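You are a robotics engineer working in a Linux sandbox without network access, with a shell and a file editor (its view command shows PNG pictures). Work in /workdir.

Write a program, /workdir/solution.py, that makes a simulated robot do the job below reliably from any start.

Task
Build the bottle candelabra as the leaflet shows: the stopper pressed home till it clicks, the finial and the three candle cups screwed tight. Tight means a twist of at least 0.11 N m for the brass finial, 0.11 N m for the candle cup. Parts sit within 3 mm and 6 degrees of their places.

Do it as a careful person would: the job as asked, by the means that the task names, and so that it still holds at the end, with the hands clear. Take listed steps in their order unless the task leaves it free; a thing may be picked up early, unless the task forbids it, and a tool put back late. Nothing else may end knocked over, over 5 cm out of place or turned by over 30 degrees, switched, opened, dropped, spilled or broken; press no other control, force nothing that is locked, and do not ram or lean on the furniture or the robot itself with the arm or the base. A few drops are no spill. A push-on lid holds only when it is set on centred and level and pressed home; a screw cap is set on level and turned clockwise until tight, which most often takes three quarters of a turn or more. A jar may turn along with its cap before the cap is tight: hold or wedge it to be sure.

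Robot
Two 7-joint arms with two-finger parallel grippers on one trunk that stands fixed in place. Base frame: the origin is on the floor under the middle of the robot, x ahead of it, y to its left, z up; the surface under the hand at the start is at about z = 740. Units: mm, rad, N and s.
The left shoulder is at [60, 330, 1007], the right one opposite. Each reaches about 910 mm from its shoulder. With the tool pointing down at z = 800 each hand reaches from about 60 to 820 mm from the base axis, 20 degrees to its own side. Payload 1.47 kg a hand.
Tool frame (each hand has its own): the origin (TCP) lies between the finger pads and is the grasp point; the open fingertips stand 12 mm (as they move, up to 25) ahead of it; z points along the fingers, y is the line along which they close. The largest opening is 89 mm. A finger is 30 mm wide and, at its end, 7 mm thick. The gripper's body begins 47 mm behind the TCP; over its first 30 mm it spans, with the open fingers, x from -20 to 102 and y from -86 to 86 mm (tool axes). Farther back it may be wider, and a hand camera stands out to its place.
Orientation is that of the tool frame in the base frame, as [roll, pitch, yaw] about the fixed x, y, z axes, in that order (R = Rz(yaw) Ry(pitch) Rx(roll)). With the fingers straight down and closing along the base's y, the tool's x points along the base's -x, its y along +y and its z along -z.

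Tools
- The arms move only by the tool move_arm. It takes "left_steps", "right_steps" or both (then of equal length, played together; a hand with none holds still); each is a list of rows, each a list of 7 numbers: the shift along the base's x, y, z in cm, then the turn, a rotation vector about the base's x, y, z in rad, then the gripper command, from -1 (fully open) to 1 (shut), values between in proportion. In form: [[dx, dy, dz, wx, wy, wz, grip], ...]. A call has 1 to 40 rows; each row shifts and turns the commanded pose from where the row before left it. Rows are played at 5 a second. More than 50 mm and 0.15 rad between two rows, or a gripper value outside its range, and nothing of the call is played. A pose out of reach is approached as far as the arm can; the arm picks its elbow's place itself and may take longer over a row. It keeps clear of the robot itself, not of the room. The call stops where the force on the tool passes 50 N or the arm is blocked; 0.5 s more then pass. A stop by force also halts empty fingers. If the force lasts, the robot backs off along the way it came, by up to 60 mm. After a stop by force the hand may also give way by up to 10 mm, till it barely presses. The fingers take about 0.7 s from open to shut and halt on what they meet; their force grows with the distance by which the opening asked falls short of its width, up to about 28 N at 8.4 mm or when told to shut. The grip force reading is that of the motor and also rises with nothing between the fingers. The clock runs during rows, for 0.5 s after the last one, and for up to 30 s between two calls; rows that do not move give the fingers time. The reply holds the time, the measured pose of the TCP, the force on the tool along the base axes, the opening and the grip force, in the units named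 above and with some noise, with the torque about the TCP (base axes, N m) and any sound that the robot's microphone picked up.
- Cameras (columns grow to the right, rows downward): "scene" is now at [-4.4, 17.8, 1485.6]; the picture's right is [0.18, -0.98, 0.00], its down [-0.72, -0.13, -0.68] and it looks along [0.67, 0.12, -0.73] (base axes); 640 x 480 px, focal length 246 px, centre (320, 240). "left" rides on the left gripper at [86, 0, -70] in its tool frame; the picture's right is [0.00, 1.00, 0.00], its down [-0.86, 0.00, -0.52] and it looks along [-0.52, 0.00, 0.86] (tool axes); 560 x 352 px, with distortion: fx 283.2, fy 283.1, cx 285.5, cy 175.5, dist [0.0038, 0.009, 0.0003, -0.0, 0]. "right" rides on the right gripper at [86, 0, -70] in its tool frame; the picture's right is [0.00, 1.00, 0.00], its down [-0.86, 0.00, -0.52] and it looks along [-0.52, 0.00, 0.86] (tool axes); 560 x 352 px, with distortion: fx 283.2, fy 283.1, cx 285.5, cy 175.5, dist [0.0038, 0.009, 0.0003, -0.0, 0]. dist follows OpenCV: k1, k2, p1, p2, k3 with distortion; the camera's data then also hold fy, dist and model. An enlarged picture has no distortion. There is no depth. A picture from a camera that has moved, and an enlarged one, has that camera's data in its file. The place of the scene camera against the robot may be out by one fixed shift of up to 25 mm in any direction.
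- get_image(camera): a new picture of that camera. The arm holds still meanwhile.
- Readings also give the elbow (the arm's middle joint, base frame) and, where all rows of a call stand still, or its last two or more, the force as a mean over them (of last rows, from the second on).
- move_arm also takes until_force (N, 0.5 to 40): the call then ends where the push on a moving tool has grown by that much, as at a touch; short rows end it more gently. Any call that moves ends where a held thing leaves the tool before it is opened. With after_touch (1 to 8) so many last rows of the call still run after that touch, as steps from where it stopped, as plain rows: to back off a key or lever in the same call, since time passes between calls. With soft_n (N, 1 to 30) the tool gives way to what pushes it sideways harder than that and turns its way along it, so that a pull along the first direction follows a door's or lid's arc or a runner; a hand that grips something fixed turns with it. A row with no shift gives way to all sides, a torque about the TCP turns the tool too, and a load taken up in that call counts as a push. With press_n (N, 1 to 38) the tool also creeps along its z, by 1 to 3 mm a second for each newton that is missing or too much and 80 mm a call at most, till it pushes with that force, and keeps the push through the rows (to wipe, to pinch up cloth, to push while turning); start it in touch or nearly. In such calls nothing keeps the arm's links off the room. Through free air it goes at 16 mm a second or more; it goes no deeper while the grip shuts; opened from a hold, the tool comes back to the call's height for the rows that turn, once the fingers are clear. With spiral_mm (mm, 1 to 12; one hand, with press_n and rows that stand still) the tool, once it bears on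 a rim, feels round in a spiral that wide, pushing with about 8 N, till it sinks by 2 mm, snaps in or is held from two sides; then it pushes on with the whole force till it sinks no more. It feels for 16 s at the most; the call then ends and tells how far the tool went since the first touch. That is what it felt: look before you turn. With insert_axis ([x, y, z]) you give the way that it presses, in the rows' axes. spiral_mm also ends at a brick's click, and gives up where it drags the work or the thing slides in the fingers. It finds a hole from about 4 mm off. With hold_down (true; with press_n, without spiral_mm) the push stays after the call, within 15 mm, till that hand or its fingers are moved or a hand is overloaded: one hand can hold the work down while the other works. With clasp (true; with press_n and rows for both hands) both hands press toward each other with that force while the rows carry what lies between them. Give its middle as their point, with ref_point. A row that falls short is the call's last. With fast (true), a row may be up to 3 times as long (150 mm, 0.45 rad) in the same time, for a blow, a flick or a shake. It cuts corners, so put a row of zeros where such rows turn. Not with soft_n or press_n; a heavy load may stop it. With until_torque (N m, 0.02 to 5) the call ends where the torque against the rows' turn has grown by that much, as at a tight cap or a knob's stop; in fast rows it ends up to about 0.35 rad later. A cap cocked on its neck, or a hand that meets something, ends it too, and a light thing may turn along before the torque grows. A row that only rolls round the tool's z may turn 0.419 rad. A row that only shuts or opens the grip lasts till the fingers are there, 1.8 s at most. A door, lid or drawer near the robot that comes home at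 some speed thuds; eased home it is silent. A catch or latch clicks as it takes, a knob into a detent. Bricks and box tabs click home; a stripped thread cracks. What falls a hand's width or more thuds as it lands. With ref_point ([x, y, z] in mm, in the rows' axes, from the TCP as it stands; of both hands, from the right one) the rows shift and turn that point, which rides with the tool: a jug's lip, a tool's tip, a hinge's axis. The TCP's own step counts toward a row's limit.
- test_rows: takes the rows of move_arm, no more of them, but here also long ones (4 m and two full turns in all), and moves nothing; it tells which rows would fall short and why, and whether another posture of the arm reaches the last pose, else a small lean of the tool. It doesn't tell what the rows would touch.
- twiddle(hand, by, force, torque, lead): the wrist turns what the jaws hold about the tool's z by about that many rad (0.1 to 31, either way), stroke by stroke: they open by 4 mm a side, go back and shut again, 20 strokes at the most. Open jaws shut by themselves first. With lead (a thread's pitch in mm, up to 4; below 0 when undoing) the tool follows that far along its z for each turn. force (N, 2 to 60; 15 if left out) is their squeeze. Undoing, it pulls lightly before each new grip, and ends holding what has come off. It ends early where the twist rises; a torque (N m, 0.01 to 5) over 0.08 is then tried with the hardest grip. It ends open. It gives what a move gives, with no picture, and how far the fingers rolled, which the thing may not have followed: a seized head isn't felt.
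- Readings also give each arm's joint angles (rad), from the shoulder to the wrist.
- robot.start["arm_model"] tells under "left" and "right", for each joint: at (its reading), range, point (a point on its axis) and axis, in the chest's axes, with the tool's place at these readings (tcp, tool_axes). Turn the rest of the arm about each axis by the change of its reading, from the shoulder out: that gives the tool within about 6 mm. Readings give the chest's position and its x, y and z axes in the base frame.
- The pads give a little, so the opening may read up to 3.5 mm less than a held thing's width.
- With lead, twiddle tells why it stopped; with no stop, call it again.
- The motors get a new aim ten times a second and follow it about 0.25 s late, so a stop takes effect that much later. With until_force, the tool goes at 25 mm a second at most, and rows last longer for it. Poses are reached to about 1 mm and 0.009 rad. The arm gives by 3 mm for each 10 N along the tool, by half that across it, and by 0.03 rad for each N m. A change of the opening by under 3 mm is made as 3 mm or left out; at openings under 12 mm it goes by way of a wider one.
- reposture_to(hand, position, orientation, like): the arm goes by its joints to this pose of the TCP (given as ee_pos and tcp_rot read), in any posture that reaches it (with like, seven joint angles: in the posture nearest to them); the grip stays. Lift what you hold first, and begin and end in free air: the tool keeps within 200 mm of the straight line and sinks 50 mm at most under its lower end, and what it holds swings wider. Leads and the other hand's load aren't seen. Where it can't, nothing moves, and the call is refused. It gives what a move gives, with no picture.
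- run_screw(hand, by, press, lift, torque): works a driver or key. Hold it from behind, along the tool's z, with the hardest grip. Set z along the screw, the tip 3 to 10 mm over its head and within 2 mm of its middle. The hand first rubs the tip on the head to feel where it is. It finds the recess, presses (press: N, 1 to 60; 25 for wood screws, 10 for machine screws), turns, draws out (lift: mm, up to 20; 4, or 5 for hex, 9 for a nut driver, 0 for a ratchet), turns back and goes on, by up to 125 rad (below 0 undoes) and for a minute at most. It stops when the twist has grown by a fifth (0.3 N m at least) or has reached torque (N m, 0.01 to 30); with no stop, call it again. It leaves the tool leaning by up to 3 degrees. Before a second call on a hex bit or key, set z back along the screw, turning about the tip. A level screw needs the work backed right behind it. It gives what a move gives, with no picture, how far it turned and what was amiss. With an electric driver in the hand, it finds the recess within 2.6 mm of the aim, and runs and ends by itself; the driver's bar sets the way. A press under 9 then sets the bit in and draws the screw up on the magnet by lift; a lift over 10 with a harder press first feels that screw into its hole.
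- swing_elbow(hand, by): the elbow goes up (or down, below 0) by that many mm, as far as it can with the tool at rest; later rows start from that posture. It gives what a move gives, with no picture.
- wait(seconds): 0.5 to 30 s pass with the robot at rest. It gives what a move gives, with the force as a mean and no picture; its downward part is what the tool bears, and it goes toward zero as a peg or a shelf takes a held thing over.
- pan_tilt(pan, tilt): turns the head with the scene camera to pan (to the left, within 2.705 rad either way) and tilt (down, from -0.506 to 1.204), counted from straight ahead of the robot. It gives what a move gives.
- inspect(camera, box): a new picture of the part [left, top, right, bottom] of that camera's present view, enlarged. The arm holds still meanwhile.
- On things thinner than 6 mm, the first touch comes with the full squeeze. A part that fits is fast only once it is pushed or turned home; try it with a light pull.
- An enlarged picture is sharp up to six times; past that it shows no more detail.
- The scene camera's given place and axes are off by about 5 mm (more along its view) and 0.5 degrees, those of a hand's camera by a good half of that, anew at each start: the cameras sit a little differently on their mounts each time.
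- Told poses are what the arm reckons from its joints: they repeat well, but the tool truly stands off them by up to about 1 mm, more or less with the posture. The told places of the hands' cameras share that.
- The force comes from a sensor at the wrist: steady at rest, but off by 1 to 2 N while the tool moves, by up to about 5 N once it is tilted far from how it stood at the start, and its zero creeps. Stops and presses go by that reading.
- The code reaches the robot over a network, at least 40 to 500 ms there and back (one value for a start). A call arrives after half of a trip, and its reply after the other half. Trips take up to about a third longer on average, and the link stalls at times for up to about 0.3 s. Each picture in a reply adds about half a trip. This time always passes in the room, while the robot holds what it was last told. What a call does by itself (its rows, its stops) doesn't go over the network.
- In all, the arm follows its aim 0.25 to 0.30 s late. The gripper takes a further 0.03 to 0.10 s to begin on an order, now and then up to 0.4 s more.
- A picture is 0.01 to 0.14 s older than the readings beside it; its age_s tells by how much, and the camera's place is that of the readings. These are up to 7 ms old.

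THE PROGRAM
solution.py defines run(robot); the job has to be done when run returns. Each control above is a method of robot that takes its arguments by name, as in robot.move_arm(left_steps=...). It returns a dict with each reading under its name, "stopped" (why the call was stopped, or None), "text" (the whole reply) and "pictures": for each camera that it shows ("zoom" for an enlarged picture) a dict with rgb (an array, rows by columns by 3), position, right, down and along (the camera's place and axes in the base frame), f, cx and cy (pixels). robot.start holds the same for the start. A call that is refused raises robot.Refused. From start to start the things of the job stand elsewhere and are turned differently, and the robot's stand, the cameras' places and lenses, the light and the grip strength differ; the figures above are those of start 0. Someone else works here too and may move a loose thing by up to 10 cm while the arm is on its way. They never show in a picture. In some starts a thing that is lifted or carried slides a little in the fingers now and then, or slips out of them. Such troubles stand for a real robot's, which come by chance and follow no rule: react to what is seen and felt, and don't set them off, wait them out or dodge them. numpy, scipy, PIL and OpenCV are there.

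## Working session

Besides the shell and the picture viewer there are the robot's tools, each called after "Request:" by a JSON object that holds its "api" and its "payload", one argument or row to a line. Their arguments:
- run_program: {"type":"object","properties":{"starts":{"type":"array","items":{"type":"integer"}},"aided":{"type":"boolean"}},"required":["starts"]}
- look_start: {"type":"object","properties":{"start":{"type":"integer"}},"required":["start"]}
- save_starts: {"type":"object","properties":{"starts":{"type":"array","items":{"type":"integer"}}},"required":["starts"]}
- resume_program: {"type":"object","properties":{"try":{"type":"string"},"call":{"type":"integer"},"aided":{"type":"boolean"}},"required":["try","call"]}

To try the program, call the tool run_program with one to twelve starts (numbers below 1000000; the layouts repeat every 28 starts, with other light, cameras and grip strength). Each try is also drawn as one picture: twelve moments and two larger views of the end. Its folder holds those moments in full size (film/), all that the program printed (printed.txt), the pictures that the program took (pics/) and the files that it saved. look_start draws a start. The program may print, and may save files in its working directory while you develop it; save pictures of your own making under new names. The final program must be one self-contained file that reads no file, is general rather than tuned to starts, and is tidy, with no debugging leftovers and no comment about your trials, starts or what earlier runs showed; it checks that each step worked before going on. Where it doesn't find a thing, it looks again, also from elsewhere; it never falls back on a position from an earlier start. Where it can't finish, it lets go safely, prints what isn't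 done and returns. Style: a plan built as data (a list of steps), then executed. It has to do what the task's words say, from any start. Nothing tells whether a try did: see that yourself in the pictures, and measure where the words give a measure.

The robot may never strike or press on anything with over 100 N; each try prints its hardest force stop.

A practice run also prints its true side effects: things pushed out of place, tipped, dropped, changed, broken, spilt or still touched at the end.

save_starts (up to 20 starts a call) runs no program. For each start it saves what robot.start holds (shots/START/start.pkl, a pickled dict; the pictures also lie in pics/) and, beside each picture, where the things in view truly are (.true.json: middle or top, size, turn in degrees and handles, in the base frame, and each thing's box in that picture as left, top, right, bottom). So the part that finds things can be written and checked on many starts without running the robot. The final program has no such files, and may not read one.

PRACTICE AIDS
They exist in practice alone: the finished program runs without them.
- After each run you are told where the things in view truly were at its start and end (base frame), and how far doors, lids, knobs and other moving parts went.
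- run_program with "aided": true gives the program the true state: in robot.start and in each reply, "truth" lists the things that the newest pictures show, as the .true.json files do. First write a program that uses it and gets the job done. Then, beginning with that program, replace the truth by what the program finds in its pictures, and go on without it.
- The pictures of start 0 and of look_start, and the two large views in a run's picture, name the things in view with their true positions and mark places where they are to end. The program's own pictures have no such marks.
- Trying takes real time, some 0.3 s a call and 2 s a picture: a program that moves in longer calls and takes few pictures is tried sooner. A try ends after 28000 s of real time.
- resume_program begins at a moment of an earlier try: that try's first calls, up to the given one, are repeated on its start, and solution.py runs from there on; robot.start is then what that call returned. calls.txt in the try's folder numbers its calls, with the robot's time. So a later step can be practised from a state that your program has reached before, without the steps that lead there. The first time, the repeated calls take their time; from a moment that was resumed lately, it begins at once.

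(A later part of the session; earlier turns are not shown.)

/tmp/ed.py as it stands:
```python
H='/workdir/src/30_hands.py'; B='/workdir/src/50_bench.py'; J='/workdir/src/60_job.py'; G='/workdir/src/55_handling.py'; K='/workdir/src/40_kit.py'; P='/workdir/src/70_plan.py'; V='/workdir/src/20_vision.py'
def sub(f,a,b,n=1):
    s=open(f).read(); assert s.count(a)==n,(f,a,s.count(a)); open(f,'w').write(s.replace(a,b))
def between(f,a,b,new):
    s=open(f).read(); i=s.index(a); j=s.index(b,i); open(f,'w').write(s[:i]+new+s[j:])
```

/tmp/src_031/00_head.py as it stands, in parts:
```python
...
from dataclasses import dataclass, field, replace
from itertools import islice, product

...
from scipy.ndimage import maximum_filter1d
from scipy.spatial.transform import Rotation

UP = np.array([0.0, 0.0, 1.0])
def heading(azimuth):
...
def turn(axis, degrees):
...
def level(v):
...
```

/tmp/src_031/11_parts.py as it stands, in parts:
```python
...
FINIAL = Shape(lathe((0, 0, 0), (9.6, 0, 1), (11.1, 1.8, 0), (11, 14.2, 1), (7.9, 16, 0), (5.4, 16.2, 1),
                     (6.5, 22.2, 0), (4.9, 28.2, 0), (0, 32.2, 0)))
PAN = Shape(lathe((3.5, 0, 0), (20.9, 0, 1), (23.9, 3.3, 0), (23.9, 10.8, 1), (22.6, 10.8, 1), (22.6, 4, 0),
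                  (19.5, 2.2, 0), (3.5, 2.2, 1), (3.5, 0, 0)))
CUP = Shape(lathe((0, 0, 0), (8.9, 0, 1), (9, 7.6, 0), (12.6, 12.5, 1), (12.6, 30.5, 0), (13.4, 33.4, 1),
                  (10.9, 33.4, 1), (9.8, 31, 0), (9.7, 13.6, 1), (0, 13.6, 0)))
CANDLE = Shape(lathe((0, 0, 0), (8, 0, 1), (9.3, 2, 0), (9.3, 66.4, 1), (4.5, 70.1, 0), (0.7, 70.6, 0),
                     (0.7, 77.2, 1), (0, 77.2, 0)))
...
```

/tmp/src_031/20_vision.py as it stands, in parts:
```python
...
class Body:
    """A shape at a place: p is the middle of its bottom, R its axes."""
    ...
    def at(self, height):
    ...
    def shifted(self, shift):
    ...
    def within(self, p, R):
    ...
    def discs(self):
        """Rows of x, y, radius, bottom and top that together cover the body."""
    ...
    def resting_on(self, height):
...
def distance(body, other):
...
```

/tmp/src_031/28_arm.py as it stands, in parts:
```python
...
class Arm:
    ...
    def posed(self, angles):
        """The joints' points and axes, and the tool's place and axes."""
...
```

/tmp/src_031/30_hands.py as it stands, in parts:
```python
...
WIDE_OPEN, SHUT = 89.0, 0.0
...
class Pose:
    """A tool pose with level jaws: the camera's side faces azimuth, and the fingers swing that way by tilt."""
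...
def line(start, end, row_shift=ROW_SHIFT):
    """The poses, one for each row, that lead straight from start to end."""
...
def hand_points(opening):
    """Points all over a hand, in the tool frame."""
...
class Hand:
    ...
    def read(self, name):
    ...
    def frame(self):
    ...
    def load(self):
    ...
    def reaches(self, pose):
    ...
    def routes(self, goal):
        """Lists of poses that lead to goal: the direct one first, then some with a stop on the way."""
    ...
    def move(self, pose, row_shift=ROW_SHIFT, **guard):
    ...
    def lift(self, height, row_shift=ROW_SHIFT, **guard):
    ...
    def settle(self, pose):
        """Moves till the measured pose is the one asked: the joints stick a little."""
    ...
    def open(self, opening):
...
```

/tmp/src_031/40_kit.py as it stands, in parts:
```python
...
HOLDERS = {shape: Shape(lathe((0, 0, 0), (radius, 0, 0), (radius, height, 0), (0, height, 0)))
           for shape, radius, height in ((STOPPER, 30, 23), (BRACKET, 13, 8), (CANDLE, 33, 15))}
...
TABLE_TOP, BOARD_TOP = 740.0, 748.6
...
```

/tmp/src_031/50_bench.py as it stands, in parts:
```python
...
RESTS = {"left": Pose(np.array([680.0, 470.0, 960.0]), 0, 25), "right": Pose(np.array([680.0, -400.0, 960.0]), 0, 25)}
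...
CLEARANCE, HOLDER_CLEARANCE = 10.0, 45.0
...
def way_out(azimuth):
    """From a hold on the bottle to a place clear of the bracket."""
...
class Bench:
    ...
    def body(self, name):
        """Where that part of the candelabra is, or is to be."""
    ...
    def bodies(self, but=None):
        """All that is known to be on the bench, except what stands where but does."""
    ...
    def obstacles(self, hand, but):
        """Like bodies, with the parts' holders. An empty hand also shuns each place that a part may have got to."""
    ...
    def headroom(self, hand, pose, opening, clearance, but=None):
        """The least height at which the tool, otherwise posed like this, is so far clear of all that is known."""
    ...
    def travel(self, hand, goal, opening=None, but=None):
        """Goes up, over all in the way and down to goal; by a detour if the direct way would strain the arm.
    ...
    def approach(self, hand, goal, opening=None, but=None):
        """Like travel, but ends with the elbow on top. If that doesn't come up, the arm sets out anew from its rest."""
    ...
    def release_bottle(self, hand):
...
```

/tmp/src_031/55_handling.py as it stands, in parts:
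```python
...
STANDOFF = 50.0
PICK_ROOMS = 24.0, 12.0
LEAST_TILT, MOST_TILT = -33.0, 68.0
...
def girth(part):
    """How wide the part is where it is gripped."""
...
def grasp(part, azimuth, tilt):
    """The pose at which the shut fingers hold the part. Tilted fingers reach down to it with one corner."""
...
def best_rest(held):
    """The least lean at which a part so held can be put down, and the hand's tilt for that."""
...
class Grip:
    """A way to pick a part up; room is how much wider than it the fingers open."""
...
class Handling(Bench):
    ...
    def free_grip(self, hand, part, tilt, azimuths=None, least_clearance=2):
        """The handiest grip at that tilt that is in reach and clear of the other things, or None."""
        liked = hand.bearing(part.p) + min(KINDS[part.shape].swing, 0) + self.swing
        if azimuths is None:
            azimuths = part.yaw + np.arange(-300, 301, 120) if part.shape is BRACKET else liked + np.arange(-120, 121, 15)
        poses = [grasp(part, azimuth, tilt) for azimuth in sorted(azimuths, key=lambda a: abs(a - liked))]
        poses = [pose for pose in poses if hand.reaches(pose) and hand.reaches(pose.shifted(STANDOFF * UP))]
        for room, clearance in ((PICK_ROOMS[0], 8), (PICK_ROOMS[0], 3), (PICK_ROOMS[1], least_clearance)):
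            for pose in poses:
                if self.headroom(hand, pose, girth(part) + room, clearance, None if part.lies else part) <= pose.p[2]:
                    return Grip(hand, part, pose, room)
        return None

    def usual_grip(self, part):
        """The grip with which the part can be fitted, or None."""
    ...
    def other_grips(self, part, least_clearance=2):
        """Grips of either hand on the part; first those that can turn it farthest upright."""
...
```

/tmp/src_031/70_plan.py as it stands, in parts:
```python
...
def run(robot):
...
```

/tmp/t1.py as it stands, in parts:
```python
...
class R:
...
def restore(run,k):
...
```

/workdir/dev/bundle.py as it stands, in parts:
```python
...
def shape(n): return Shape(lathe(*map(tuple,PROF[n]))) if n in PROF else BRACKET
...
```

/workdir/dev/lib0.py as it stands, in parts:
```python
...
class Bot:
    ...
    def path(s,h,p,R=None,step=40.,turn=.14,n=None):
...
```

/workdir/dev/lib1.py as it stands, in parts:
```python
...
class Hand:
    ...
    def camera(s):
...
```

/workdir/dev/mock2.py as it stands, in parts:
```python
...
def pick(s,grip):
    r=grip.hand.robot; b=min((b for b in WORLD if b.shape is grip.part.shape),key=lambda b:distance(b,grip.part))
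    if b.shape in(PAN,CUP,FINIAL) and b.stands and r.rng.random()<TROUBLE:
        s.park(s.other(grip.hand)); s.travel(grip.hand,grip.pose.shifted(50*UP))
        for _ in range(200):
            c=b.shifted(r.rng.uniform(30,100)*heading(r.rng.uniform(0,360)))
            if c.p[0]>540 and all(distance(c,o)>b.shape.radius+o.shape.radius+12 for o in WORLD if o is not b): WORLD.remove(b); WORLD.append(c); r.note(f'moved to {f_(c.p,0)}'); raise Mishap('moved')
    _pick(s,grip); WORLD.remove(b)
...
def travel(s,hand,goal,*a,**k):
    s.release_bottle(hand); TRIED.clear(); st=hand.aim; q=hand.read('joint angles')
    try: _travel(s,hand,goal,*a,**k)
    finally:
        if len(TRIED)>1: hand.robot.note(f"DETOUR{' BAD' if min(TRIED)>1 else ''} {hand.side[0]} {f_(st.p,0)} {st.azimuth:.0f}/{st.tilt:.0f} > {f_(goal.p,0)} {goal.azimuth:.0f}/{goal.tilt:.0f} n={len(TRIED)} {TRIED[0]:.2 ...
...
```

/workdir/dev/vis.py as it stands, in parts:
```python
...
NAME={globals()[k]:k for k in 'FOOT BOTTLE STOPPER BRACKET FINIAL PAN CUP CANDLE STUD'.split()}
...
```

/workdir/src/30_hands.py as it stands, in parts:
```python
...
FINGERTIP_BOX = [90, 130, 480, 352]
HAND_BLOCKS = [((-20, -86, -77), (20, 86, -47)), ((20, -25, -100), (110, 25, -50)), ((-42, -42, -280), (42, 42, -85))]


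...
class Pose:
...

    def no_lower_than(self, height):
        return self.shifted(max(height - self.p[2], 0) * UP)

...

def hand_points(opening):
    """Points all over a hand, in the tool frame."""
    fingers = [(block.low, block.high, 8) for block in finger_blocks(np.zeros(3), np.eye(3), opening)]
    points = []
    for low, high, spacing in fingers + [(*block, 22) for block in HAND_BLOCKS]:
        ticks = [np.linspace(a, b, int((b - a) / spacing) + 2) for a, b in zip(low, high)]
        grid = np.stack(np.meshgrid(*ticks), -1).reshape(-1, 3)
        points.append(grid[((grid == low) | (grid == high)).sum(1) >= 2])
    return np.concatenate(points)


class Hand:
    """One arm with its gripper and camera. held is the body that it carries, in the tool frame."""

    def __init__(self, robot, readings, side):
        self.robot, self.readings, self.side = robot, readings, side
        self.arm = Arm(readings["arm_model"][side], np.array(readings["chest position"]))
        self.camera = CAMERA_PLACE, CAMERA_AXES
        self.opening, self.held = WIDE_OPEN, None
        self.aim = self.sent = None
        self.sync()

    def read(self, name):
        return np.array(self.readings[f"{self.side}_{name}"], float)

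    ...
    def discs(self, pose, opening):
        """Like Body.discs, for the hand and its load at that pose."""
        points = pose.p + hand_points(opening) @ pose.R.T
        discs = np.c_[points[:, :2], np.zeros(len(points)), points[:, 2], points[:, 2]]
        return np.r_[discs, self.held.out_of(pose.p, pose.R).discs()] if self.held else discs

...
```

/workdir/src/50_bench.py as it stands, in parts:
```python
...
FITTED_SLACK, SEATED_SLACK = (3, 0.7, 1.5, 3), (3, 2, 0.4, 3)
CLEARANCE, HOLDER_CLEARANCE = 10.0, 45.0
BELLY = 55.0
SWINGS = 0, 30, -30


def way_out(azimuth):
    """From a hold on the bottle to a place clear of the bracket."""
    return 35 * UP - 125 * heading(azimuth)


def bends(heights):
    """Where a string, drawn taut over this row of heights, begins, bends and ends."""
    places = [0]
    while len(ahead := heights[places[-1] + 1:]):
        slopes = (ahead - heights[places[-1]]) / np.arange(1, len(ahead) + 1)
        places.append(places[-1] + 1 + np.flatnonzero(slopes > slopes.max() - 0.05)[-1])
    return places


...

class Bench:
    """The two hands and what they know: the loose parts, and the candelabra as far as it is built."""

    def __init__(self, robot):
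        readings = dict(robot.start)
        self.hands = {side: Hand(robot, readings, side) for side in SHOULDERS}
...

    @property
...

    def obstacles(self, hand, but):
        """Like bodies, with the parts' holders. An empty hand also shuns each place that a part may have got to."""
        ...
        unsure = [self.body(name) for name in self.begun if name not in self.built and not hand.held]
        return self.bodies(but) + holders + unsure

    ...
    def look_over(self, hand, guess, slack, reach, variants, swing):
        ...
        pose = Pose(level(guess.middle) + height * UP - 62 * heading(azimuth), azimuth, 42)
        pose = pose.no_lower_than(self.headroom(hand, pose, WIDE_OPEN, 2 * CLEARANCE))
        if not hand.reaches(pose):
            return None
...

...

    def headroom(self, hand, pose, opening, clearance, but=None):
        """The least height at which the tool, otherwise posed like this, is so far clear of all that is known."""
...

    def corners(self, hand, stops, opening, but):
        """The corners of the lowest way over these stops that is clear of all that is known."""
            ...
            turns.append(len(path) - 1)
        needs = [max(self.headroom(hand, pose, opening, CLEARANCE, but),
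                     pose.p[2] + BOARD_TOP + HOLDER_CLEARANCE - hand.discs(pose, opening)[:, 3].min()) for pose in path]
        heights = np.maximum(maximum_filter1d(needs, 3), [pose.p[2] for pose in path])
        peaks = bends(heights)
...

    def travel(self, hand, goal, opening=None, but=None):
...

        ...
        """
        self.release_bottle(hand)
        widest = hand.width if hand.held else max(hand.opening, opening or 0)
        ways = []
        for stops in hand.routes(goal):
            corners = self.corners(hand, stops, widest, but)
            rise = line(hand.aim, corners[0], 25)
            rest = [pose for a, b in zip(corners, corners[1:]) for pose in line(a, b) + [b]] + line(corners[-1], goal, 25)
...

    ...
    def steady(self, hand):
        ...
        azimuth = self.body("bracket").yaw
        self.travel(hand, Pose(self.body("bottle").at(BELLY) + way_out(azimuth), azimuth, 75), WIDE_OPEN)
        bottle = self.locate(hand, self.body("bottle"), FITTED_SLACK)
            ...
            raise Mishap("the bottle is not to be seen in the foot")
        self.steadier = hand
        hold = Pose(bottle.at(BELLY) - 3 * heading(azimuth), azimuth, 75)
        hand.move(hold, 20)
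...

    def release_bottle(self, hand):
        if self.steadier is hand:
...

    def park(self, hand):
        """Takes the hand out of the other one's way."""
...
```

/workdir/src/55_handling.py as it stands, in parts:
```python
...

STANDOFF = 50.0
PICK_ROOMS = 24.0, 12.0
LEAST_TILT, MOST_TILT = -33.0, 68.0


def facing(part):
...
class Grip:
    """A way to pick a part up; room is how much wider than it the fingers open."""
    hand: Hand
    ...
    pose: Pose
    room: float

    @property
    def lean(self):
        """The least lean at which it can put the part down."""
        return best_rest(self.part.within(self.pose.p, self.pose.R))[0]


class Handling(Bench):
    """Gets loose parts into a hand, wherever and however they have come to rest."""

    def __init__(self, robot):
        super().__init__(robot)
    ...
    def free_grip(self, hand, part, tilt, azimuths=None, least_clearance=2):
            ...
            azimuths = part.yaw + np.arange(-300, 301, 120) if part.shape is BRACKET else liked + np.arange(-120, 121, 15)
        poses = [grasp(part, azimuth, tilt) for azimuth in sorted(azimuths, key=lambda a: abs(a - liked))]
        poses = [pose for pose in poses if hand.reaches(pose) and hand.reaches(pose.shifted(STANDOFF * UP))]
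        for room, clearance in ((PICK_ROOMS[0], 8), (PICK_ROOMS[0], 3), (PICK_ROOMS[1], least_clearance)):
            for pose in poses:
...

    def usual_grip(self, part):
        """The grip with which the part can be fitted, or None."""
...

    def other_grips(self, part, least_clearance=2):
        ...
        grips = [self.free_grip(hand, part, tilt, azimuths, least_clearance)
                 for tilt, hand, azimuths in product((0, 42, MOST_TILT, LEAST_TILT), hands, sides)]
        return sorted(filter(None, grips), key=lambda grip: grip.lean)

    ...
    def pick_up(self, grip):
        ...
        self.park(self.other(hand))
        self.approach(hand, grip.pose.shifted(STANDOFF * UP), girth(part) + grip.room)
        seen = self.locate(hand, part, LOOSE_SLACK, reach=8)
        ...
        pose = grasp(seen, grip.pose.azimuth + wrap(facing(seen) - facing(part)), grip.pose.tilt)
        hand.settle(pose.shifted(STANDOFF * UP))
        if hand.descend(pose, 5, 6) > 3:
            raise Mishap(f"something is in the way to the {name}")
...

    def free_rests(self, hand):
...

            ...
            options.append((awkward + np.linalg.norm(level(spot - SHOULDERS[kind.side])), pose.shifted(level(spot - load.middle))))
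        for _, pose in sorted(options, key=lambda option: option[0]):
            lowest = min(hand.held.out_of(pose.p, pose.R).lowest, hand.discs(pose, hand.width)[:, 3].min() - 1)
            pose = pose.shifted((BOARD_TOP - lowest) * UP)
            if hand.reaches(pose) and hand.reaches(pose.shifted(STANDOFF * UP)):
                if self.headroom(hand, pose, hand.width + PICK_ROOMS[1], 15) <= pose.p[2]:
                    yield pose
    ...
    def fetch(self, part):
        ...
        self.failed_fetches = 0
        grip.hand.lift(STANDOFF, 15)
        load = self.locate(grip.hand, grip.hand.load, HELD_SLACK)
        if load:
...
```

```bash
cd /workdir && grep -E "^#(521|527|528|529) " runs/031_start0/log.txt | cut -c1-330; grep -E "^ *528[ :.]" runs/031_start0/calls.txt | cut -c1-1800; sed -n 1,3p runs/031_start0/calls.txt | cut -c1-300
```

```text
#521 [1467] _play l9 p=[679.9 469.9 959.4] e=[-0.1 -0.1 -0.6] az=-0.1/0 t=25.0 F=[-0.4 -0.3 0.0] T=[0.06 -0.01 0.03] w=88.4  stops so far: 1, the hardest at 50 N  || E=[186 382 1272] q=[-0.50 0.30 0.28 1.85 0.05 0.58 -0.29]
#527 [1480] reposture_to right p=[680.2 -400.0 959.4] E=[182 -347 1278] q=[-0.14 0.25 0.02 1.91 0.10 0.55 -0.19] None stops so far: 1, the hardest at 50 N
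#528 [1487] _play l26 p=[589.1 -118.9 822.6] e=[0.1 0.8 -0.3] az=29.9/30 t=68.0 F=[-0.1 0.4 0.3] T=[0.01 0.12 0.03] w=50.3  stops so far: 1, the hardest at 50 N  || E=[226 106 1110] q=[0.90 1.04 0.20 1.22 -1.43 1.40 2.22]
528 1487.1 s move_arm
1 1.1 s move_arm
2 1.5 s inspect
3 5.5 s reposture_to
```

```bash
cd /workdir && cat > /tmp/t4.py <<'E'
import sys; sys.path.insert(0,'/tmp')
from t1 import *
R.start=pickle.load(open('/workdir/shots/0/start.pkl','rb'))
job=restore('031_start0',16); print(job.built)
job.loose=[b for b in job.loose if b.shape is not CUP]
h=job.hands['left']; h.aim=RESTS['left']; h.opening=89; h.held=None; job.steadier=None
q=np.array([-0.50,0.30,0.28,1.85,0.05,0.58,-0.29]); h.readings['left_joint angles']=q
got=[]; h.play=lambda items:got.extend(items)
job.travel(h,Pose(np.array([589,-119.7,823.]),30,68),50)
arm=h.arm; angles=q
D=np.concatenate([job.body(n).discs() for n in job.built[2:]])
def gap(pts): 
    dz=np.maximum(np.maximum(D[:,3]-pts[:,None,2],pts[:,None,2]-D[:,4]),0); dh=np.maximum(np.linalg.norm(pts[:,None,:2]-D[:,:2],axis=2)-D[:,2],0); return np.hypot(dz,dh).min(1)
for pose in got:
    if not isinstance(pose,Pose): print(pose); continue
    for _ in range(4):
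        points, axes, p, Rr = arm.posed(angles)
        J = np.c_[np.cross(axes, p - points) / 1000, axes].T
        e = np.r_[(pose.p - p) / 1000, Rotation.from_matrix(pose.R @ Rr.T).as_rotvec()]
        angles = angles + J.T @ np.linalg.solve(J @ J.T + 4e-4 * np.eye(6), e)
    hp=hand_points(89); g=gap(pose.p+hp@pose.R.T)
    print(pose.p.round(),round(pose.azimuth),round(pose.tilt),'gap',g.min().round(),hp[g.argmin()].round(),'joints',points[3:].round().astype(int).tolist(),gap(points[3:]).round())
E
python3 /tmp/t4.py
```

```text
['foot', 'bottle', 'stopper', 'bracket', 'finial', 'pan 1', 'pan 2', 'cup 1', 'cup 2']
50
[674. 433. 968.] 2 28 gap 188.0 [-20.  90. -24.] joints [[171, 366, 1281], [494, 414, 1151], [494, 414, 1151], [605, 430, 1100]] [599. 352. 352. 311.]
[668. 395. 976.] 4 30 gap 151.0 [-20.  90. -24.] joints [[157, 353, 1287], [478, 381, 1150], [478, 381, 1150], [593, 390, 1105]] [608. 334. 334. 279.]
[663. 358. 983.] 6 33 gap 116.0 [-20.  90. -24.] joints [[144, 342, 1292], [465, 352, 1149], [465, 352, 1149], [581, 350, 1109]] [616. 320. 320. 249.]
[657. 321. 991.] 8 36 gap 83.0 [-20.  90. -24.] joints [[134, 334, 1295], [454, 326, 1151], [454, 326, 1151], [570, 309, 1112]] [623. 311. 311. 222.]
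[651. 284. 999.] 9 39 gap 52.0 [-20.  90. -24.] joints [[127, 328, 1297], [447, 300, 1156], [447, 300, 1156], [559, 268, 1116]] [629. 303. 303. 200.]
[ 646.  246. 1007.] 11 41 gap 30.0 [-20.  90. -24.] joints [[122, 323, 1298], [442, 270, 1164], [442, 270, 1164], [549, 227, 1119]] [631. 297. 297. 184.]
[ 640.  209. 1014.] 13 44 gap 16.0 [-16.  52.  13.] joints [[120, 317, 1298], [438, 235, 1173], [438, 235, 1173], [538, 185, 1122]] [631. 292. 292. 176.]
[ 640.  209. 1014.] 13 44 gap 16.0 [-16.  52.  13.] joints [[120, 317, 1298], [438, 235, 1173], [438, 235, 1173], [538, 185, 1122]] [631. 292. 292. 176.]
[ 634.  175. 1014.] 15 46 gap 10.0 [-16.  44.  13.] joints [[125, 312, 1297], [434, 199, 1176], [434, 199, 1176], [530, 147, 1118]] [625. 286. 286. 171.]
[ 629.  141. 1015.] 17 49 gap 22.0 [-16.  44.  13.] joints [[132, 305, 1295], [429, 160, 1176], [429, 160, 1176], [521, 109, 1113]] [616. 284. 284. 174.]
[ 629.  141. 1015.] 17 49 gap 22.0 [-16.  44.  13.] joints [[132, 305, 1295], [429, 160, 1176], [429, 160, 1176], [521, 109, 1113]] [616. 284. 284. 174.]
[ 624.  107. 1003.] 18 51 gap 26.0 [  0. -44.  13.] joints [[147, 296, 1290], [424, 120, 1167], [424, 120, 1167], [513, 70, 1097]] [599. 280. 280. 177.]
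[619.  73. 992.] 20 54 gap 21.0 [ 16. -44.  13.] joints [[164, 284, 1282], [418, 77, 1155], [418, 77, 1155], [505, 31, 1081]] [578. 282. 282. 189.]
[614.  39. 981.] 22 56 gap 16.0 [-16.  44.  13.] joints [[183, 267, 1271], [411, 34, 1141], [411, 34, 1141], [498, -8, 1064]] [553. 291. 291. 184.]
[614.  39. 981.] 22 56 gap 16.0 [-16.  44.  13.] joints [[183, 267, 1271], [411, 34, 1141], [411, 34, 1141], [498, -8, 1064]] [553. 291. 291. 184.]
[612.  28. 975.] 22 57 gap 18.0 [-8. 44. 13.] joints [[190, 260, 1265], [409, 19, 1134], [409, 19, 1134], [495, -20, 1056]] [543. 293. 293. 182.]
[612.  28. 975.] 22 57 gap 18.0 [-8. 44. 13.] joints [[190, 260, 1265], [409, 19, 1134], [409, 19, 1134], [495, -20, 1056]] [543. 293. 293. 182.]
[610.  16. 966.] 23 58 gap 22.0 [ 0. 44. 13.] joints [[197, 252, 1259], [406, 4, 1124], [406, 4, 1124], [493, -33, 1045]] [531. 293. 293. 180.]
[610.  16. 966.] 23 58 gap 22.0 [ 0. 44. 13.] joints [[197, 252, 1259], [406, 4, 1124], [406, 4, 1124], [493, -33, 1045]] [531. 293. 293. 180.]
[606. -11. 937.] 24 60 gap 41.0 [16. 44. 13.] joints [[216, 229, 1239], [402, -32, 1094], [402, -32, 1094], [488, -65, 1012]] [500. 282. 282. 179.]
[602. -38. 909.] 26 62 gap 51.0 [ 16. -44.  13.] joints [[231, 202, 1214], [396, -68, 1062], [396, -68, 1062], [482, -96, 979]] [471. 279. 279. 189.]
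[597. -65. 880.] 27 64 gap 75.0 [ 16. -44.  13.] joints [[241, 174, 1184], [390, -103, 1029], [390, -103, 1029], [478, -127, 946]] [444. 285. 285. 209.]
[593. -92. 852.] 29 66 gap 98.0 [110. -25. -50.] joints [[246, 145, 1148], [383, -139, 994], [383, -139, 994], [473, -158, 912]] [424. 298. 298. 235.]
[ 589. -120.  823.] 30 68 gap 123.0 [110. -25. -50.] joints [[243, 117, 1105], [376, -173, 958], [376, -173, 958], [469, -189, 879]] [409. 319. 319. 266.]
[ 589. -120.  823.] 30 68 gap 123.0 [110. -25. -50.] joints [[243, 117, 1105], [376, -173, 958], [376, -173, 958], [469, -189, 879]] [409. 319. 319. 266.]
[ 589. -120.  823.] 30 68 gap 123.0 [110. -25. -50.] joints [[243, 117, 1105], [376, -173, 958], [376, -173, 958], [469, -189, 879]] [409. 319. 319. 266.]
[ 589. -120.  823.] 30 68 gap 123.0 [110. -25. -50.] joints [[243, 117, 1105], [376, -173, 958], [376, -173, 958], [469, -189, 879]] [409. 319. 319. 266.]
```

```bash
cd /workdir && cat > /tmp/e1.py <<'E'
exec(open('/tmp/ed.py').read())
sub(H,'''HAND_BLOCKS = [((-20, -86, -77), (20, 86, -47)), ((20, -25, -100), (110, 25, -50)), ((-42, -42, -280), (42, 42, -85))]
''','''HAND_BLOCKS = [((-20, -86, -85), (20, 86, -47)), ((20, -22, -95), (106, 22, -48)),      # knuckles, camera
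               ((-42, -52, -200), (42, 52, -77)), ((-45, -90, -290), (90, 90, -200))]    # housing, wrist
''')
sub(H,'''    def no_lower_than(self, height):''','''    def backed(self, up, back):
        return self.shifted(up * UP - back * heading(self.azimuth))

    def no_lower_than(self, height):''')
sub(H,'''    """One arm with its gripper and camera. held is the body that it carries, in the tool frame."""
''','''    """One arm with its gripper and camera.

    held is the body that it carries, in the tool frame. In a tight spot, way_out tells how far up and back it has to go.
    """
''')
sub(H,'''        self.opening, self.held = WIDE_OPEN, None
''','''        self.opening, self.held, self.way_out = WIDE_OPEN, None, None
''')
sub(B,'''CLEARANCE, HOLDER_CLEARANCE = 10.0, 45.0
BELLY = 55.0
''','''CLEARANCE, TRAVEL_CLEARANCE, LEAST_TRAVEL_HEIGHT = 10.0, 18.0, BOARD_TOP + 45
BELLY, WAY_TO_BELLY = 55.0, (35, 125)
''')
between(B,'def way_out(azimuth):','def bends','')
between(B,'    def headroom(self','    def corners','''    def headroom(self, hand, pose, opening, clearance, but=None, may_duck=False):
        """The least height at which the tool, otherwise posed like this, is so far clear of all that is known.

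        What is off the board always gets the full clearance. With may_duck, what the tool is well under doesn't count.
        """
        own, height = hand.discs(pose, opening)[:, None], -np.inf
        for body in self.obstacles(hand, but):
            if np.linalg.norm(level(body.p - pose.p)) < 400:
                discs = body.discs()
                margin = max(clearance, CLEARANCE) if body.lowest > BOARD_TOP + 9 else clearance
                near = np.linalg.norm(own[..., :2] - discs[:, :2], axis=2) - own[..., 2] - discs[:, 2] < margin
                if may_duck:
                    near &= discs[:, 3] - own[..., 4] < CLEARANCE
                height = max(height, margin + np.where(near, discs[:, 4] - own[..., 3], -np.inf).max())
        return pose.p[2] + height

''')
sub(B,'''        needs = [max(self.headroom(hand, pose, opening, CLEARANCE, but),
                     pose.p[2] + BOARD_TOP + HOLDER_CLEARANCE - hand.discs(pose, opening)[:, 3].min()) for pose in path]
''','''        needs = [max(self.headroom(hand, pose, opening, TRAVEL_CLEARANCE, but),
                     pose.p[2] + LEAST_TRAVEL_HEIGHT - hand.discs(pose, opening)[:, 3].min()) for pose in path]
''')
sub(B,'''        self.release_bottle(hand)
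        widest = hand.width if hand.held else max(hand.opening, opening or 0)
        ways = []
        for stops in hand.routes(goal):
            corners = self.corners(hand, stops, widest, but)
''','''        self.back_out(hand)
        ways = []
        for stops in hand.routes(goal):
            corners = self.corners(hand, stops, opening or hand.width, but)
''')
sub(B,"self.travel(hand, Pose(self.body(\"bottle\").at(BELLY) + way_out(azimuth), azimuth, 75), WIDE_OPEN)","self.travel(hand, Pose(self.body(\"bottle\").at(BELLY), azimuth, 75).backed(*WAY_TO_BELLY), WIDE_OPEN)")
sub(B,"        self.steadier = hand\n","        self.steadier, hand.way_out = hand, WAY_TO_BELLY\n")
between(B,'    def release_bottle','    def park','''    def back_out(self, hand):
        """Leaves a tight spot the way the hand came in. If it steadies the bottle, it lets go first."""
        if self.steadier is hand:
            hand.open(WIDE_OPEN)
            self.steadier = None
        way_out, hand.way_out = hand.way_out, None
        if way_out:
            hand.move(hand.aim.backed(*way_out), 20)

''')
sub(B,"WIDE_OPEN, 2 * CLEARANCE))","WIDE_OPEN, TRAVEL_CLEARANCE))")
sub(G,'''STANDOFF = 50.0
''','''STANDOFF, STANDBACKS = 50.0, (0, 40, 80, 140)
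''')
sub(G,'''    """A way to pick a part up; room is how much wider than it the fingers open."""''','''    """A way to pick a part up: the fingers open wider than it by room, and come down to it from so far back."""''')
sub(G,'''    room: float

''','''    room: float
    back: float

    @property
    def opening(self):
        return girth(self.part) + self.room

    @property
    def standoff(self):
        return self.pose.backed(STANDOFF, self.back)

''')
between(G,'''        poses = [pose for pose in poses if hand.reaches(pose) and''','    def usual_grip','''        fits = (PICK_ROOMS[0], 8), (PICK_ROOMS[0], 3), (PICK_ROOMS[1], least_clearance)
        backs = STANDBACKS[:1] if part.stands and part.shape in HOLDERS else STANDBACKS
        for (room, clearance), back, pose in product(fits, backs, filter(hand.reaches, poses)):
            grip = Grip(hand, part, pose, room, back)
            if self.is_free(grip, clearance):
                return grip
        return None

    def is_free(self, grip, clearance):
        """Whether the hand can come down to the grip's stand-off, and go on from there to the part."""
        but = None if grip.part.lies else grip.part
        tests = [(pose, clearance, True) for pose in line(grip.standoff, grip.pose, 12)]
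        tests.insert(-1, (grip.standoff, CLEARANCE, False))
        return grip.hand.reaches(grip.standoff) and all(
            self.headroom(grip.hand, pose, grip.opening, margin, but, may_duck) <= pose.p[2]
            for pose, margin, may_duck in reversed(tests))

''')
sub(G,"self.approach(hand, grip.pose.shifted(STANDOFF * UP), girth(part) + grip.room)","self.approach(hand, grip.standoff, grip.opening)")
sub(G,"        hand.settle(pose.shifted(STANDOFF * UP))\n","        hand.settle(pose.backed(STANDOFF, grip.back))\n        hand.way_out = STANDOFF, grip.back\n")
sub(G,"        grip.hand.lift(STANDOFF, 15)\n","        self.back_out(grip.hand)\n")
E
python3 /tmp/e1.py && sed -i 's/s.release_bottle(hand); TRIED/s.back_out(hand); TRIED/; s/s.travel(grip.hand,grip.pose.shifted(50\*UP))/s.travel(grip.hand,grip.standoff)/' dev/mock2.py && cat > /tmp/t5.py <<'E'
import sys,time; sys.path.insert(0,'/tmp')
from t1 import *
def cover(run,step,shape,lean=0,yaw=0,xs=range(500,830,15),ys=range(200,-200,-15),home=None):
    job=restore(run,step); job.steadier=None
    for h in job.hands.values(): h.held=None
    first=min((b for b in job.loose if b.shape is shape),key=lambda b:distance(b,job.body('foot'))); job.loose.remove(first); t=time.time()
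    print(run,step,NAME[shape],lean,yaw)
    for y in ys:
        row=''
        for x in xs:
            b=Body(shape,np.zeros(3),turn(UP,yaw)@turn([0,1,0],lean)); b=b.shifted(np.array([x,y,0])-level(b.middle)).resting_on(BOARD_TOP if x<770 else TABLE_TOP)
            own=b.discs(); hit=False
            for o in job.obstacles(job.hands['left'],None):
                d=o.discs(); d=d[d[:,3]<BOARD_TOP+12]
                if len(d) and (np.linalg.norm(own[:,None,:2]-d[:,:2],axis=2)-own[:,None,2]-d[:,2]).min()<0: hit=True
            if hit or home and np.linalg.norm(level(b.p-first.p))>home: row+='  '; continue
            job.loose.append(b); g=job.usual_grip(b)
            if g: row+=' '+('.' if not g.back else ':')
            else:
                g=job.other_grips(b)
                if g: row+=' '+('o' if not g[0].back else 'O')
                else: row+=' '+('-' if job.other_grips(b,-4) else 'X')
            job.loose.remove(b)
        print(f'{y:5d}',row)
    print(round(time.time()-t),'s')
if __name__=='__main__':
    cover('029_start2',9,PAN,xs=range(530,720,12),ys=range(40,-170,-12),home=105)
    cover('029_start2',12,CUP,xs=range(545,760,12),ys=range(40,-170,-12),home=105)
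E
timeout 550 python3 /tmp/t5.py
```

```text
Traceback (most recent call last):
  File "/tmp/t5.py", line 27, in <module>
    cover('029_start2',9,PAN,xs=range(530,720,12),ys=range(40,-170,-12),home=105)
    ~~~~~^^^^^^^^^^^^^^^^^^^^^^^^^^^^^^^^^^^^^^^^^^^^^^^^^^^^^^^^^^^^^^^^^^^^^^^^
  File "/tmp/t5.py", line 4, in cover
    job=restore(run,step); job.steadier=None
  File "/tmp/t1.py", line 8, in restore
    job.loose=[undump(t) for t in st['loose']]; job.built=st['built']; job.anchors={k:undump(t) for k,t in st['anchors'].items()}; job.homes=[undump(t) for t in st['homes']]; job.stale=st['stale']; job.begun=st['begun']
                                                                                                                                                                                                                ~~^^^^^^^^^
KeyError: 'begun'
```

```bash
cd /workdir && sed -i "s/job.begun=st\['begun'\]/job.begun=st.get('begun',set(st['built'])-{'foot'})/" /tmp/t1.py && timeout 570 python3 /tmp/t5.py
```

```text
(no output)
```

```bash
cd /workdir && cat > /tmp/t6.py <<'E'
import sys,time,cProfile,pstats; sys.path.insert(0,'/tmp')
from t1 import *
job=restore('031_start3',11); part=[b for b in job.loose if b.shape is PAN][0]
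print(len(hand_points(60)),[len(b.discs()) for b in job.obstacles(job.hands['left'],None)])
def f():
    g=job.usual_grip(part); print(g and (g.pose.azimuth,g.room,g.back))
    for g in job.other_grips(part): print(g.hand.side,g.pose.p,g.pose.azimuth,g.pose.tilt,g.room,g.back)
cProfile.run('f()','/tmp/prof'); pstats.Stats('/tmp/prof').sort_stats('cumtime').print_stats(12)
E
python3 /tmp/t6.py | cut -c1-150
```

```text
520 [16, 31, 19, 85, 11, 11, 11, 16, 16, 16, 17, 17, 17, 11, 6, 7, 6, 6, 6]
None
Sat Dec 26 08:25:09 2026    /tmp/prof

         5835170 function calls (5822990 primitive calls) in 30.624 seconds

   Ordered by: cumulative time
   List reduced from 139 to 12 due to restriction <12>

   ncalls  tottime  percall  cumtime  percall filename:lineno(function)
        1    0.000    0.000   30.632   30.632 {built-in method builtins.exec}
        1    0.000    0.000   30.631   30.631 <string>:1(<module>)
        1    0.000    0.000   30.631   30.631 /tmp/t6.py:5(f)
        9    0.024    0.003   30.631    3.403 src:1184(free_grip)
     1236    0.042    0.000   30.518    0.025 src:1198(is_free)
     2376    0.018    0.000   29.631    0.012 src:1203(<genexpr>)
     1158    0.005    0.000   29.629    0.026 {built-in method builtins.all}
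     1218    9.026    0.007   29.550    0.024 src:1021(headroom)
        1    0.000    0.000   26.380   26.380 src:1212(other_grips)
    83601    6.338    0.000    6.338    0.000 {method 'reduce' of 'numpy.ufunc' objects}
    43985    1.932    0.000    6.123    0.000 src:217(discs)
```

```bash
cd /workdir && cat > /tmp/e2.py <<'E'
exec(open('/tmp/ed.py').read())
sub('/workdir/src/00_head.py','from itertools import','from functools import cache\nfrom itertools import')
sub('/workdir/src/00_head.py','from scipy.spatial.transform','from scipy.spatial.distance import cdist\nfrom scipy.spatial.transform')
sub(H,'def hand_points(opening):','@cache\ndef hand_points(opening):')
sub(H,'hand_points(opening) @ pose.R.T','hand_points(round(opening)) @ pose.R.T')
sub(B,'''class Bench:
''','''class Obstacles:
    """What a hand has to keep clear of."""

    def __init__(self, hand, bodies):
        self.hand = hand
        self.discs = np.concatenate([np.zeros((0, 5)), *(body.discs() for body in bodies)])
        self.aloft = np.repeat([body.lowest > BOARD_TOP + 9 for body in bodies], [len(body.shape.hoops) for body in bodies])

    def rise(self, pose, opening, clearance, may_duck=False):
        """How far the hand has to rise from that pose to be so far clear; at most 0 if it is.

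        What is off the board always gets the full clearance. With may_duck, what the hand is well under doesn't count.
        """
        own = self.hand.discs(pose, opening)
        margins = np.where(self.aloft, max(clearance, CLEARANCE), clearance)
        mine, theirs = np.nonzero(cdist(own[:, :2], self.discs[:, :2]) < own[:, 2:3] + (self.discs[:, 2] + margins))
        rises = self.discs[theirs, 4] + margins[theirs] - own[mine, 3]
        if may_duck:
            rises = rises[self.discs[theirs, 3] - own[mine, 4] < CLEARANCE]
        return rises.max(initial=-np.inf)


class Bench:
''')
sub(B,"def obstacles(self, hand, but):","def obstacles(self, hand, but=None):")
sub(B,"return self.bodies(but) + holders + unsure","return Obstacles(hand, self.bodies(but) + holders + unsure)")
between(B,'    def headroom(self','    def corners','')
sub(B,"pose = pose.no_lower_than(self.headroom(hand, pose, WIDE_OPEN, TRAVEL_CLEARANCE))","pose = pose.no_lower_than(pose.p[2] + self.obstacles(hand).rise(pose, WIDE_OPEN, TRAVEL_CLEARANCE))")
between(B,"        needs = [max(self.headroom","        heights =",'''        obstacles = self.obstacles(hand, but)
        needs = [pose.p[2] + max(obstacles.rise(pose, opening, TRAVEL_CLEARANCE),
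                                 LEAST_TRAVEL_HEIGHT - hand.discs(pose, opening)[:, 3].min()) for pose in path]
''')
between(G,'''        for (room, clearance), back, pose in product(fits''','    def usual_grip','''        obstacles = self.obstacles(hand, None if part.lies else part)
        for room, clearance in fits:
            free = [pose for pose in poses if obstacles.rise(pose, girth(part) + room, clearance, may_duck=True) <= 0]
            for back, pose in product(backs, free):
                grip = Grip(hand, part, pose, room, back)
                if grip.can_be_made(obstacles, clearance):
                    return grip
        return None

''')
sub(G,'''        poses = [grasp(part, azimuth, tilt) for azimuth in sorted(azimuths, key=lambda a: abs(a - liked))]
''','''        poses = [grasp(part, azimuth, tilt) for azimuth in sorted(azimuths, key=lambda a: abs(a - liked))]
        poses = list(filter(hand.reaches, poses))
''')
sub(G,'''        return best_rest(self.part.within(self.pose.p, self.pose.R))[0]
''','''        return best_rest(self.part.within(self.pose.p, self.pose.R))[0]

    def can_be_made(self, obstacles, clearance):
        """Whether the hand can come down to the stand-off, and go on from there to the part."""
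        way = (obstacles.rise(pose, self.opening, clearance, may_duck=True) for pose in line(self.standoff, self.pose, 12))
        return self.hand.reaches(self.standoff) and obstacles.rise(self.standoff, self.opening, CLEARANCE) <= 0 >= max(way)
''')
sub(G,'''        for _, pose in sorted(options, key=lambda option: option[0]):
''','''        obstacles = self.obstacles(hand)
        for _, pose in sorted(options, key=lambda option: option[0]):
''')
sub(G,"if self.headroom(hand, pose, hand.width + PICK_ROOMS[1], 15) <= pose.p[2]:","if obstacles.rise(pose, hand.width + PICK_ROOMS[1], 15) <= 0:")
sub(G,"product((0, 42, MOST_TILT, LEAST_TILT), hands, sides)","product(TILTS, hands, sides)")
sub(G,"LEAST_TILT, MOST_TILT = -33.0, 68.0\n","LEAST_TILT, MOST_TILT = -33.0, 68.0\nTILTS = 0, 42, 55, MOST_TILT, -17, LEAST_TILT\n")
E
python3 /tmp/e2.py && sed -i "s/job.obstacles(job.hands\['left'\],None)\])/job.bodies()])/" /tmp/t6.py && python3 /tmp/t6.py | cut -c1-150 | head -24
sed -i "s/for o in job.obstacles(job.hands\['left'\],None):/for d in [job.obstacles(job.hands['left']).discs]:/; s/d=o.discs(); d=d/d=d/; s/print(f'{y:5d}',row)/print(f'{y:5d}',row,flush=True)/" /tmp/t5.py; timeout 500 python3 /tmp/t5.py
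```

```text
520 [16, 31, 19, 85, 11, 11, 11, 16, 16, 16, 17, 17, 17, 11]
None
Sat Dec 26 08:25:47 2026    /tmp/prof

         155712 function calls (155550 primitive calls) in 3.198 seconds

   Ordered by: cumulative time
   List reduced from 160 to 12 due to restriction <12>

   ncalls  tottime  percall  cumtime  percall filename:lineno(function)
        1    0.000    0.000    3.199    3.199 {built-in method builtins.exec}
        1    0.000    0.000    3.199    3.199 <string>:1(<module>)
        1    0.000    0.000    3.199    3.199 /tmp/t6.py:5(f)
       13    0.012    0.001    3.198    0.246 src:1200(free_grip)
      539    1.154    0.002    2.835    0.005 src:890(rise)
        1    0.000    0.000    2.786    2.786 src:1223(other_grips)
      539    0.917    0.002    0.917    0.002 {built-in method scipy.spatial._distance_pybind.cdist_euclidean}
       76    0.003    0.000    0.627    0.008 src:1187(can_be_made)
      539    0.424    0.001    0.424    0.001 {method 'nonzero' of 'numpy.ndarray' objects}


029_start2 9 PAN 0 0
   40                                 
   28  . . . . . :                    
   16  . . . . . :                    
    4  . . . . . : :                  
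   -8  . . . . . : : :                
  -20  . . . . . . : : : :            
  -32  . . . . . . : : : o O - -      
  -44  . . . . . . . : : -   - -      
  -56  . . . . . . . .                
  -68  . . . . . . . .                
  -80  . . . . . . . .                
  -92  . . . . . . . .                
 -104  . .           o o              
 -116  .               -     -        
 -128  .                              
 -140                                 
 -152                                 
 -164                                 
37 s
029_start2 12 CUP 0 0
   40                                     
   28                                     
   16            :                        
    4        : : : :                      
   -8      . : : : : : O             :    
  -20      . : : : : : : O O - - - - .    
  -32    . . . : : : : : : : O - - o o o  
  -44    . . . . : : : : : : : O          
  -56  . . . . . . : : : : : :            
  -68  . . . . . . . . : . : :            
  -80  . . . . . . . . . . . :            
  -92  . . . . . . . . . . . :            
 -104    . . . . . . . . . . .            
 -116    . . . . . : : . . . . -          
 -128    . . . . . . :     . .            
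 -140      . . . . .         .            
 -152        . . . .         .            
 -164          . . . .     o .            
48 s
```

```bash
cd /workdir && cat > /tmp/t7.py <<'E'
import sys,time; sys.path.insert(0,'/tmp')
from t1 import *
job=restore('031_start3',11); part=[b for b in job.loose if b.shape is PAN][0]; h=job.hands['right']
print([(NAME[b.shape],b.p.round(0).tolist()) for b in job.bodies()])
ob=job.obstacles(h,part)
for tilt in (42,55):
  for az in range(-60,125,10):
    pose=grasp(part,az,tilt); 
    print(tilt,az,h.reaches(pose),[round(ob.rise(pose,59,c,True),1) for c in (2,-4)],[(round(ob.rise(pose.backed(50,b),59,10)),round(max(ob.rise(p,59,2,True) for p in line(pose.backed(50,b),pose,12)))) if 1 else 0 for b in (0,40,80,140) if np.isfinite(ob.rise(pose.backed(50,b),59,10))])
E
python3 /tmp/t7.py
```

```text
[('FOOT', [685.0, 70.0, 749.0]), ('BOTTLE', [685.0, 70.0, 759.0]), ('STOPPER', [685.0, 70.0, 887.0]), ('BRACKET', [686.0, 69.0, 921.0]), ('FINIAL', [685.0, 70.0, 937.0]), ('PAN', [758.0, 69.0, 949.0]), ('PAN', [650.0, 132.0, 949.0]), ('CUP', [648.0, -147.0, 749.0]), ('CUP', [648.0, -217.0, 749.0]), ('CUP', [647.0, -77.0, 749.0]), ('CANDLE', [725.0, -82.0, 748.0]), ('CANDLE', [725.0, -147.0, 748.0]), ('CANDLE', [725.0, -212.0, 749.0]), ('PAN', [633.0, -24.0, 749.0])]
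42 -60 True [np.float64(19.7), np.float64(19.7)] [(159, 25), (155, 24), (143, 24), (130, 23)]
42 -50 True [np.float64(19.7), np.float64(19.7)] [(166, 20), (150, 20), (106, 21), (-62, 20)]
42 -40 True [np.float64(19.7), np.float64(19.7)] [(166, 20), (145, 20), (-42, 21)]
42 -30 True [np.float64(18.1), np.float64(18.1)] [(166, 20), (136, 20), (-83, 20)]
42 -20 True [np.float64(18.1), np.float64(18.1)] [(166, 20), (24, 20)]
42 -10 True [np.float64(11.1), np.float64(-6.1)] [(161, 19), (24, 20)]
42 0 True [np.float64(7.1), np.float64(-3.3)] [(157, 21), (24, 7)]
42 10 True [np.float64(11.4), np.float64(-11.3)] [(154, 22)]
42 20 True [np.float64(11.7), np.float64(-16.6)] [(149, 25), (-31, 12)]
42 30 True [np.float64(11.7), np.float64(5.7)] [(141, 25), (-20, 12)]
42 40 True [np.float64(11.7), np.float64(3.1)] [(136, 25), (-10, 12)]
42 50 True [np.float64(10.6), np.float64(1.7)] [(38, 25), (-10, 11), (-43, 12)]
42 60 True [np.float64(7.7), np.float64(1.7)] [(33, 25), (-10, 8), (-31, 11), (-84, 12)]
42 70 True [np.float64(7.7), np.float64(-9.9)] [(38, 25), (-10, 8), (-26, 10), (-26, 11)]
42 80 True [np.float64(-3.9), np.float64(-16.9)] [(46, 25), (-10, -4), (-20, 8), (-15, 11)]
42 90 True [np.float64(4.7), np.float64(-21.9)] [(141, 25), (-10, 8), (-13, 11), (-14, 11)]
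42 100 True [np.float64(2.7), np.float64(-16.6)] [(146, 25), (9, 3), (-13, 12), (-13, 11)]
42 110 True [np.float64(-0.1), np.float64(-11.3)] [(151, 22), (-2, 0), (-9, 9), (34, 11)]
42 120 True [np.float64(9.2), np.float64(-11.3)] [(155, 21), (24, 12), (22, 9), (27, 11)]
55 -60 True [np.float64(19.6), np.float64(19.6)] [(162, 21), (151, 22), (150, 20), (123, 20)]
55 -50 True [np.float64(19.6), np.float64(19.6)] [(166, 20), (140, 20), (99, 20), (-47, 20)]
55 -40 True [np.float64(19.6), np.float64(19.6)] [(166, 20), (131, 20), (-50, 20)]
55 -30 True [np.float64(18.9), np.float64(18.9)] [(166, 20), (-31, 19)]
55 -20 True [np.float64(10.8), np.float64(-1.6)] [(166, 19), (-44, 11)]
55 -10 True [np.float64(10.8), np.float64(-8.1)] [(160, 22)]
55 0 True [np.float64(6.7), np.float64(-14.5)] [(157, 22)]
55 10 True [np.float64(11.7), np.float64(-20.9)] [(151, 22)]
55 20 True [np.float64(11.7), np.float64(-23.9)] [(140, 12)]
55 30 True [np.float64(11.7), np.float64(-17.7)] [(131, 12), (-29, 12)]
55 40 True [np.float64(12.0), np.float64(5.5)] [(-14, 12), (-10, 12)]
55 50 True [np.float64(12.0), np.float64(6.0)] [(-18, 12), (-10, 12), (-49, 12)]
55 60 True [np.float64(12.0), np.float64(6.0)] [(-22, 12), (-10, 12), (-27, 12)]
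55 70 True [np.float64(12.0), np.float64(4.4)] [(-26, 12), (-10, 12), (-20, 12), (-27, 12)]
55 80 True [np.float64(10.4), np.float64(-2.6)] [(-27, 10), (-10, 10), (-22, 10), (-16, 12)]
55 90 True [np.float64(9.3), np.float64(-9.6)] [(131, 9), (-10, 9), (1, 9), (-3, 10)]
55 100 True [np.float64(6.4), np.float64(-9.3)] [(138, 11), (16, 11), (7, 12), (-2, 12)]
55 110 True [np.float64(11.3), np.float64(-9.3)] [(147, 22), (12, 11), (-2, 12), (34, 12)]
55 120 True [np.float64(10.1), np.float64(4.1)] [(153, 22), (-2, 10), (24, 12), (30, 12)]
```

```bash
cd /workdir && sed -i 's/np.arange(-120, 121, 15)/np.arange(-120, 121, 10)/' src/55_handling.py && cat > /tmp/t8.py <<'E'
import sys,time; sys.path.insert(0,'/tmp')
from t1 import *
def trial(run,step,shape,leans,n,seed=0):
    job=restore(run,step); job.steadier=None; rng=np.random.default_rng(seed); res={}
    for h in job.hands.values(): h.held=None
    first=min((b for b in job.loose if b.shape is shape),key=lambda b:distance(b,job.body('foot'))); job.loose.remove(first); t=time.time()
    d=job.obstacles(job.hands['left']).discs; d=d[d[:,3]<BOARD_TOP+12]; bad=[]
    while sum(res.values())<n:
        c=first.p+rng.random()*(job.body('foot').p-first.p)+np.r_[rng.normal(0,60,2),0]; yaw=rng.uniform(0,360); lean=rng.choice(leans)
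        b=Body(shape,np.zeros(3),turn(UP,yaw)@turn([0,1,0],lean)); b=b.shifted(level(c-b.middle)).resting_on(BOARD_TOP if 530<c[0]<770 and -260<c[1]<400 else TABLE_TOP); own=b.discs()
        if (np.linalg.norm(own[:,None,:2]-d[:,:2],axis=2)-own[:,None,2]-d[:,2]).min()<0: continue
        job.loose.append(b)
        g=job.usual_grip(b) and 'usual' or job.other_grips(b) and 'other' or job.other_grips(b,-4) and 'neg' or 'X'
        if g in('neg','X'):
            keep=job.loose; job.loose=[o for o in keep if o is b or o.shape in HOLDERS or distance(o,b)>90]
            if job.other_grips(b): g='neighbour'
            job.loose=keep
        job.loose.remove(b); res[g]=res.get(g,0)+1
        if g=='X': bad.append((int(c[0]),int(c[1]),int(yaw%180)))
    print(NAME[shape],step,leans,res,round(time.time()-t),'s',bad,flush=True)
if __name__=='__main__':
    trial('029_start2',7,FINIAL,[90,116],60) if 0 else 0
    trial('029_start2',12,CUP,[88],100)
    trial('029_start2',19,CANDLE,[90],100)
    trial('029_start2',9,PAN,[180],60)
    trial('029_start2',6,FINIAL,[90,116],60)
E
timeout 560 python3 /tmp/t8.py
```

```text
CUP 12 [88] {'other': 56, 'neg': 7, 'X': 30, 'neighbour': 7} 41 s [(685, -35, 140), (719, -24, 54), (782, 42, 130), (693, -20, 5), (741, -16, 165), (772, -32, 65), (623, 192, 123), (630, -42, 130), (675, -53, 70), (781, -49, 30), (632, -27, 126), (809, -15, 26), (746, -8, 56), (745, -23, 139), (757, 11, 63), (773, -25, 137), (720, -24, 5), (786, -73, 93), (697, -38, 31), (673, -53, 83), (789, -37, 154), (732, 148, 140), (685, -51, 71), (670, -51, 86), (657, -47, 126), (728, -17, 0), (648, -16, 148), (778, -21, 123), (719, -24, 30), (642, -23, 127)]
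CANDLE 19 [90] {'other': 36, 'neg': 13, 'X': 51} 39 s [(705, -32, 173), (792, 86, 121), (799, -46, 86), (722, -22, 5), (787, -18, 165), (774, -42, 98), (793, 27, 2), (649, -43, 130), (659, -29, 126), (778, -86, 65), (678, -28, 157), (813, -16, 26), (790, 47, 30), (778, -25, 139), (716, -37, 17), (787, -56, 113), (808, -27, 137), (631, -37, 123), (728, -25, 5), (808, -74, 93), (790, 33, 53), (821, 10, 143), (724, -6, 27), (616, -43, 128), (686, -60, 65), (855, -42, 154), (676, -222, 83), (796, 107, 92), (790, 5, 98), (687, -24, 167), (814, 49, 74), (680, -80, 90), (746, -18, 0), (800, -23, 123), (615, -4, 122), (823, 88, 36), (833, -98, 81), (799, -122, 66), (808, 20, 155), (891, -70, 87), (792, -92, 131), (789, 67, 61), (838, -51, 168), (796, -7, 173), (785, -44, 155), (783, -52, 102), (784, -40, 93), (789, -29, 1), (711, -30, 176), (692, -43, 18), (840, 6, 142)]
PAN 9 [180] {'other': 53, 'neighbour': 5, 'neg': 2} 176 s []
FINIAL 6 [90, 116] {'X': 7, 'other': 46, 'neg': 5, 'neighbour': 2} 37 s [(752, 132, 15), (626, 178, 95), (704, 178, 18), (762, 124, 178), (801, 128, 142), (595, 147, 61), (622, 3, 146)]
```

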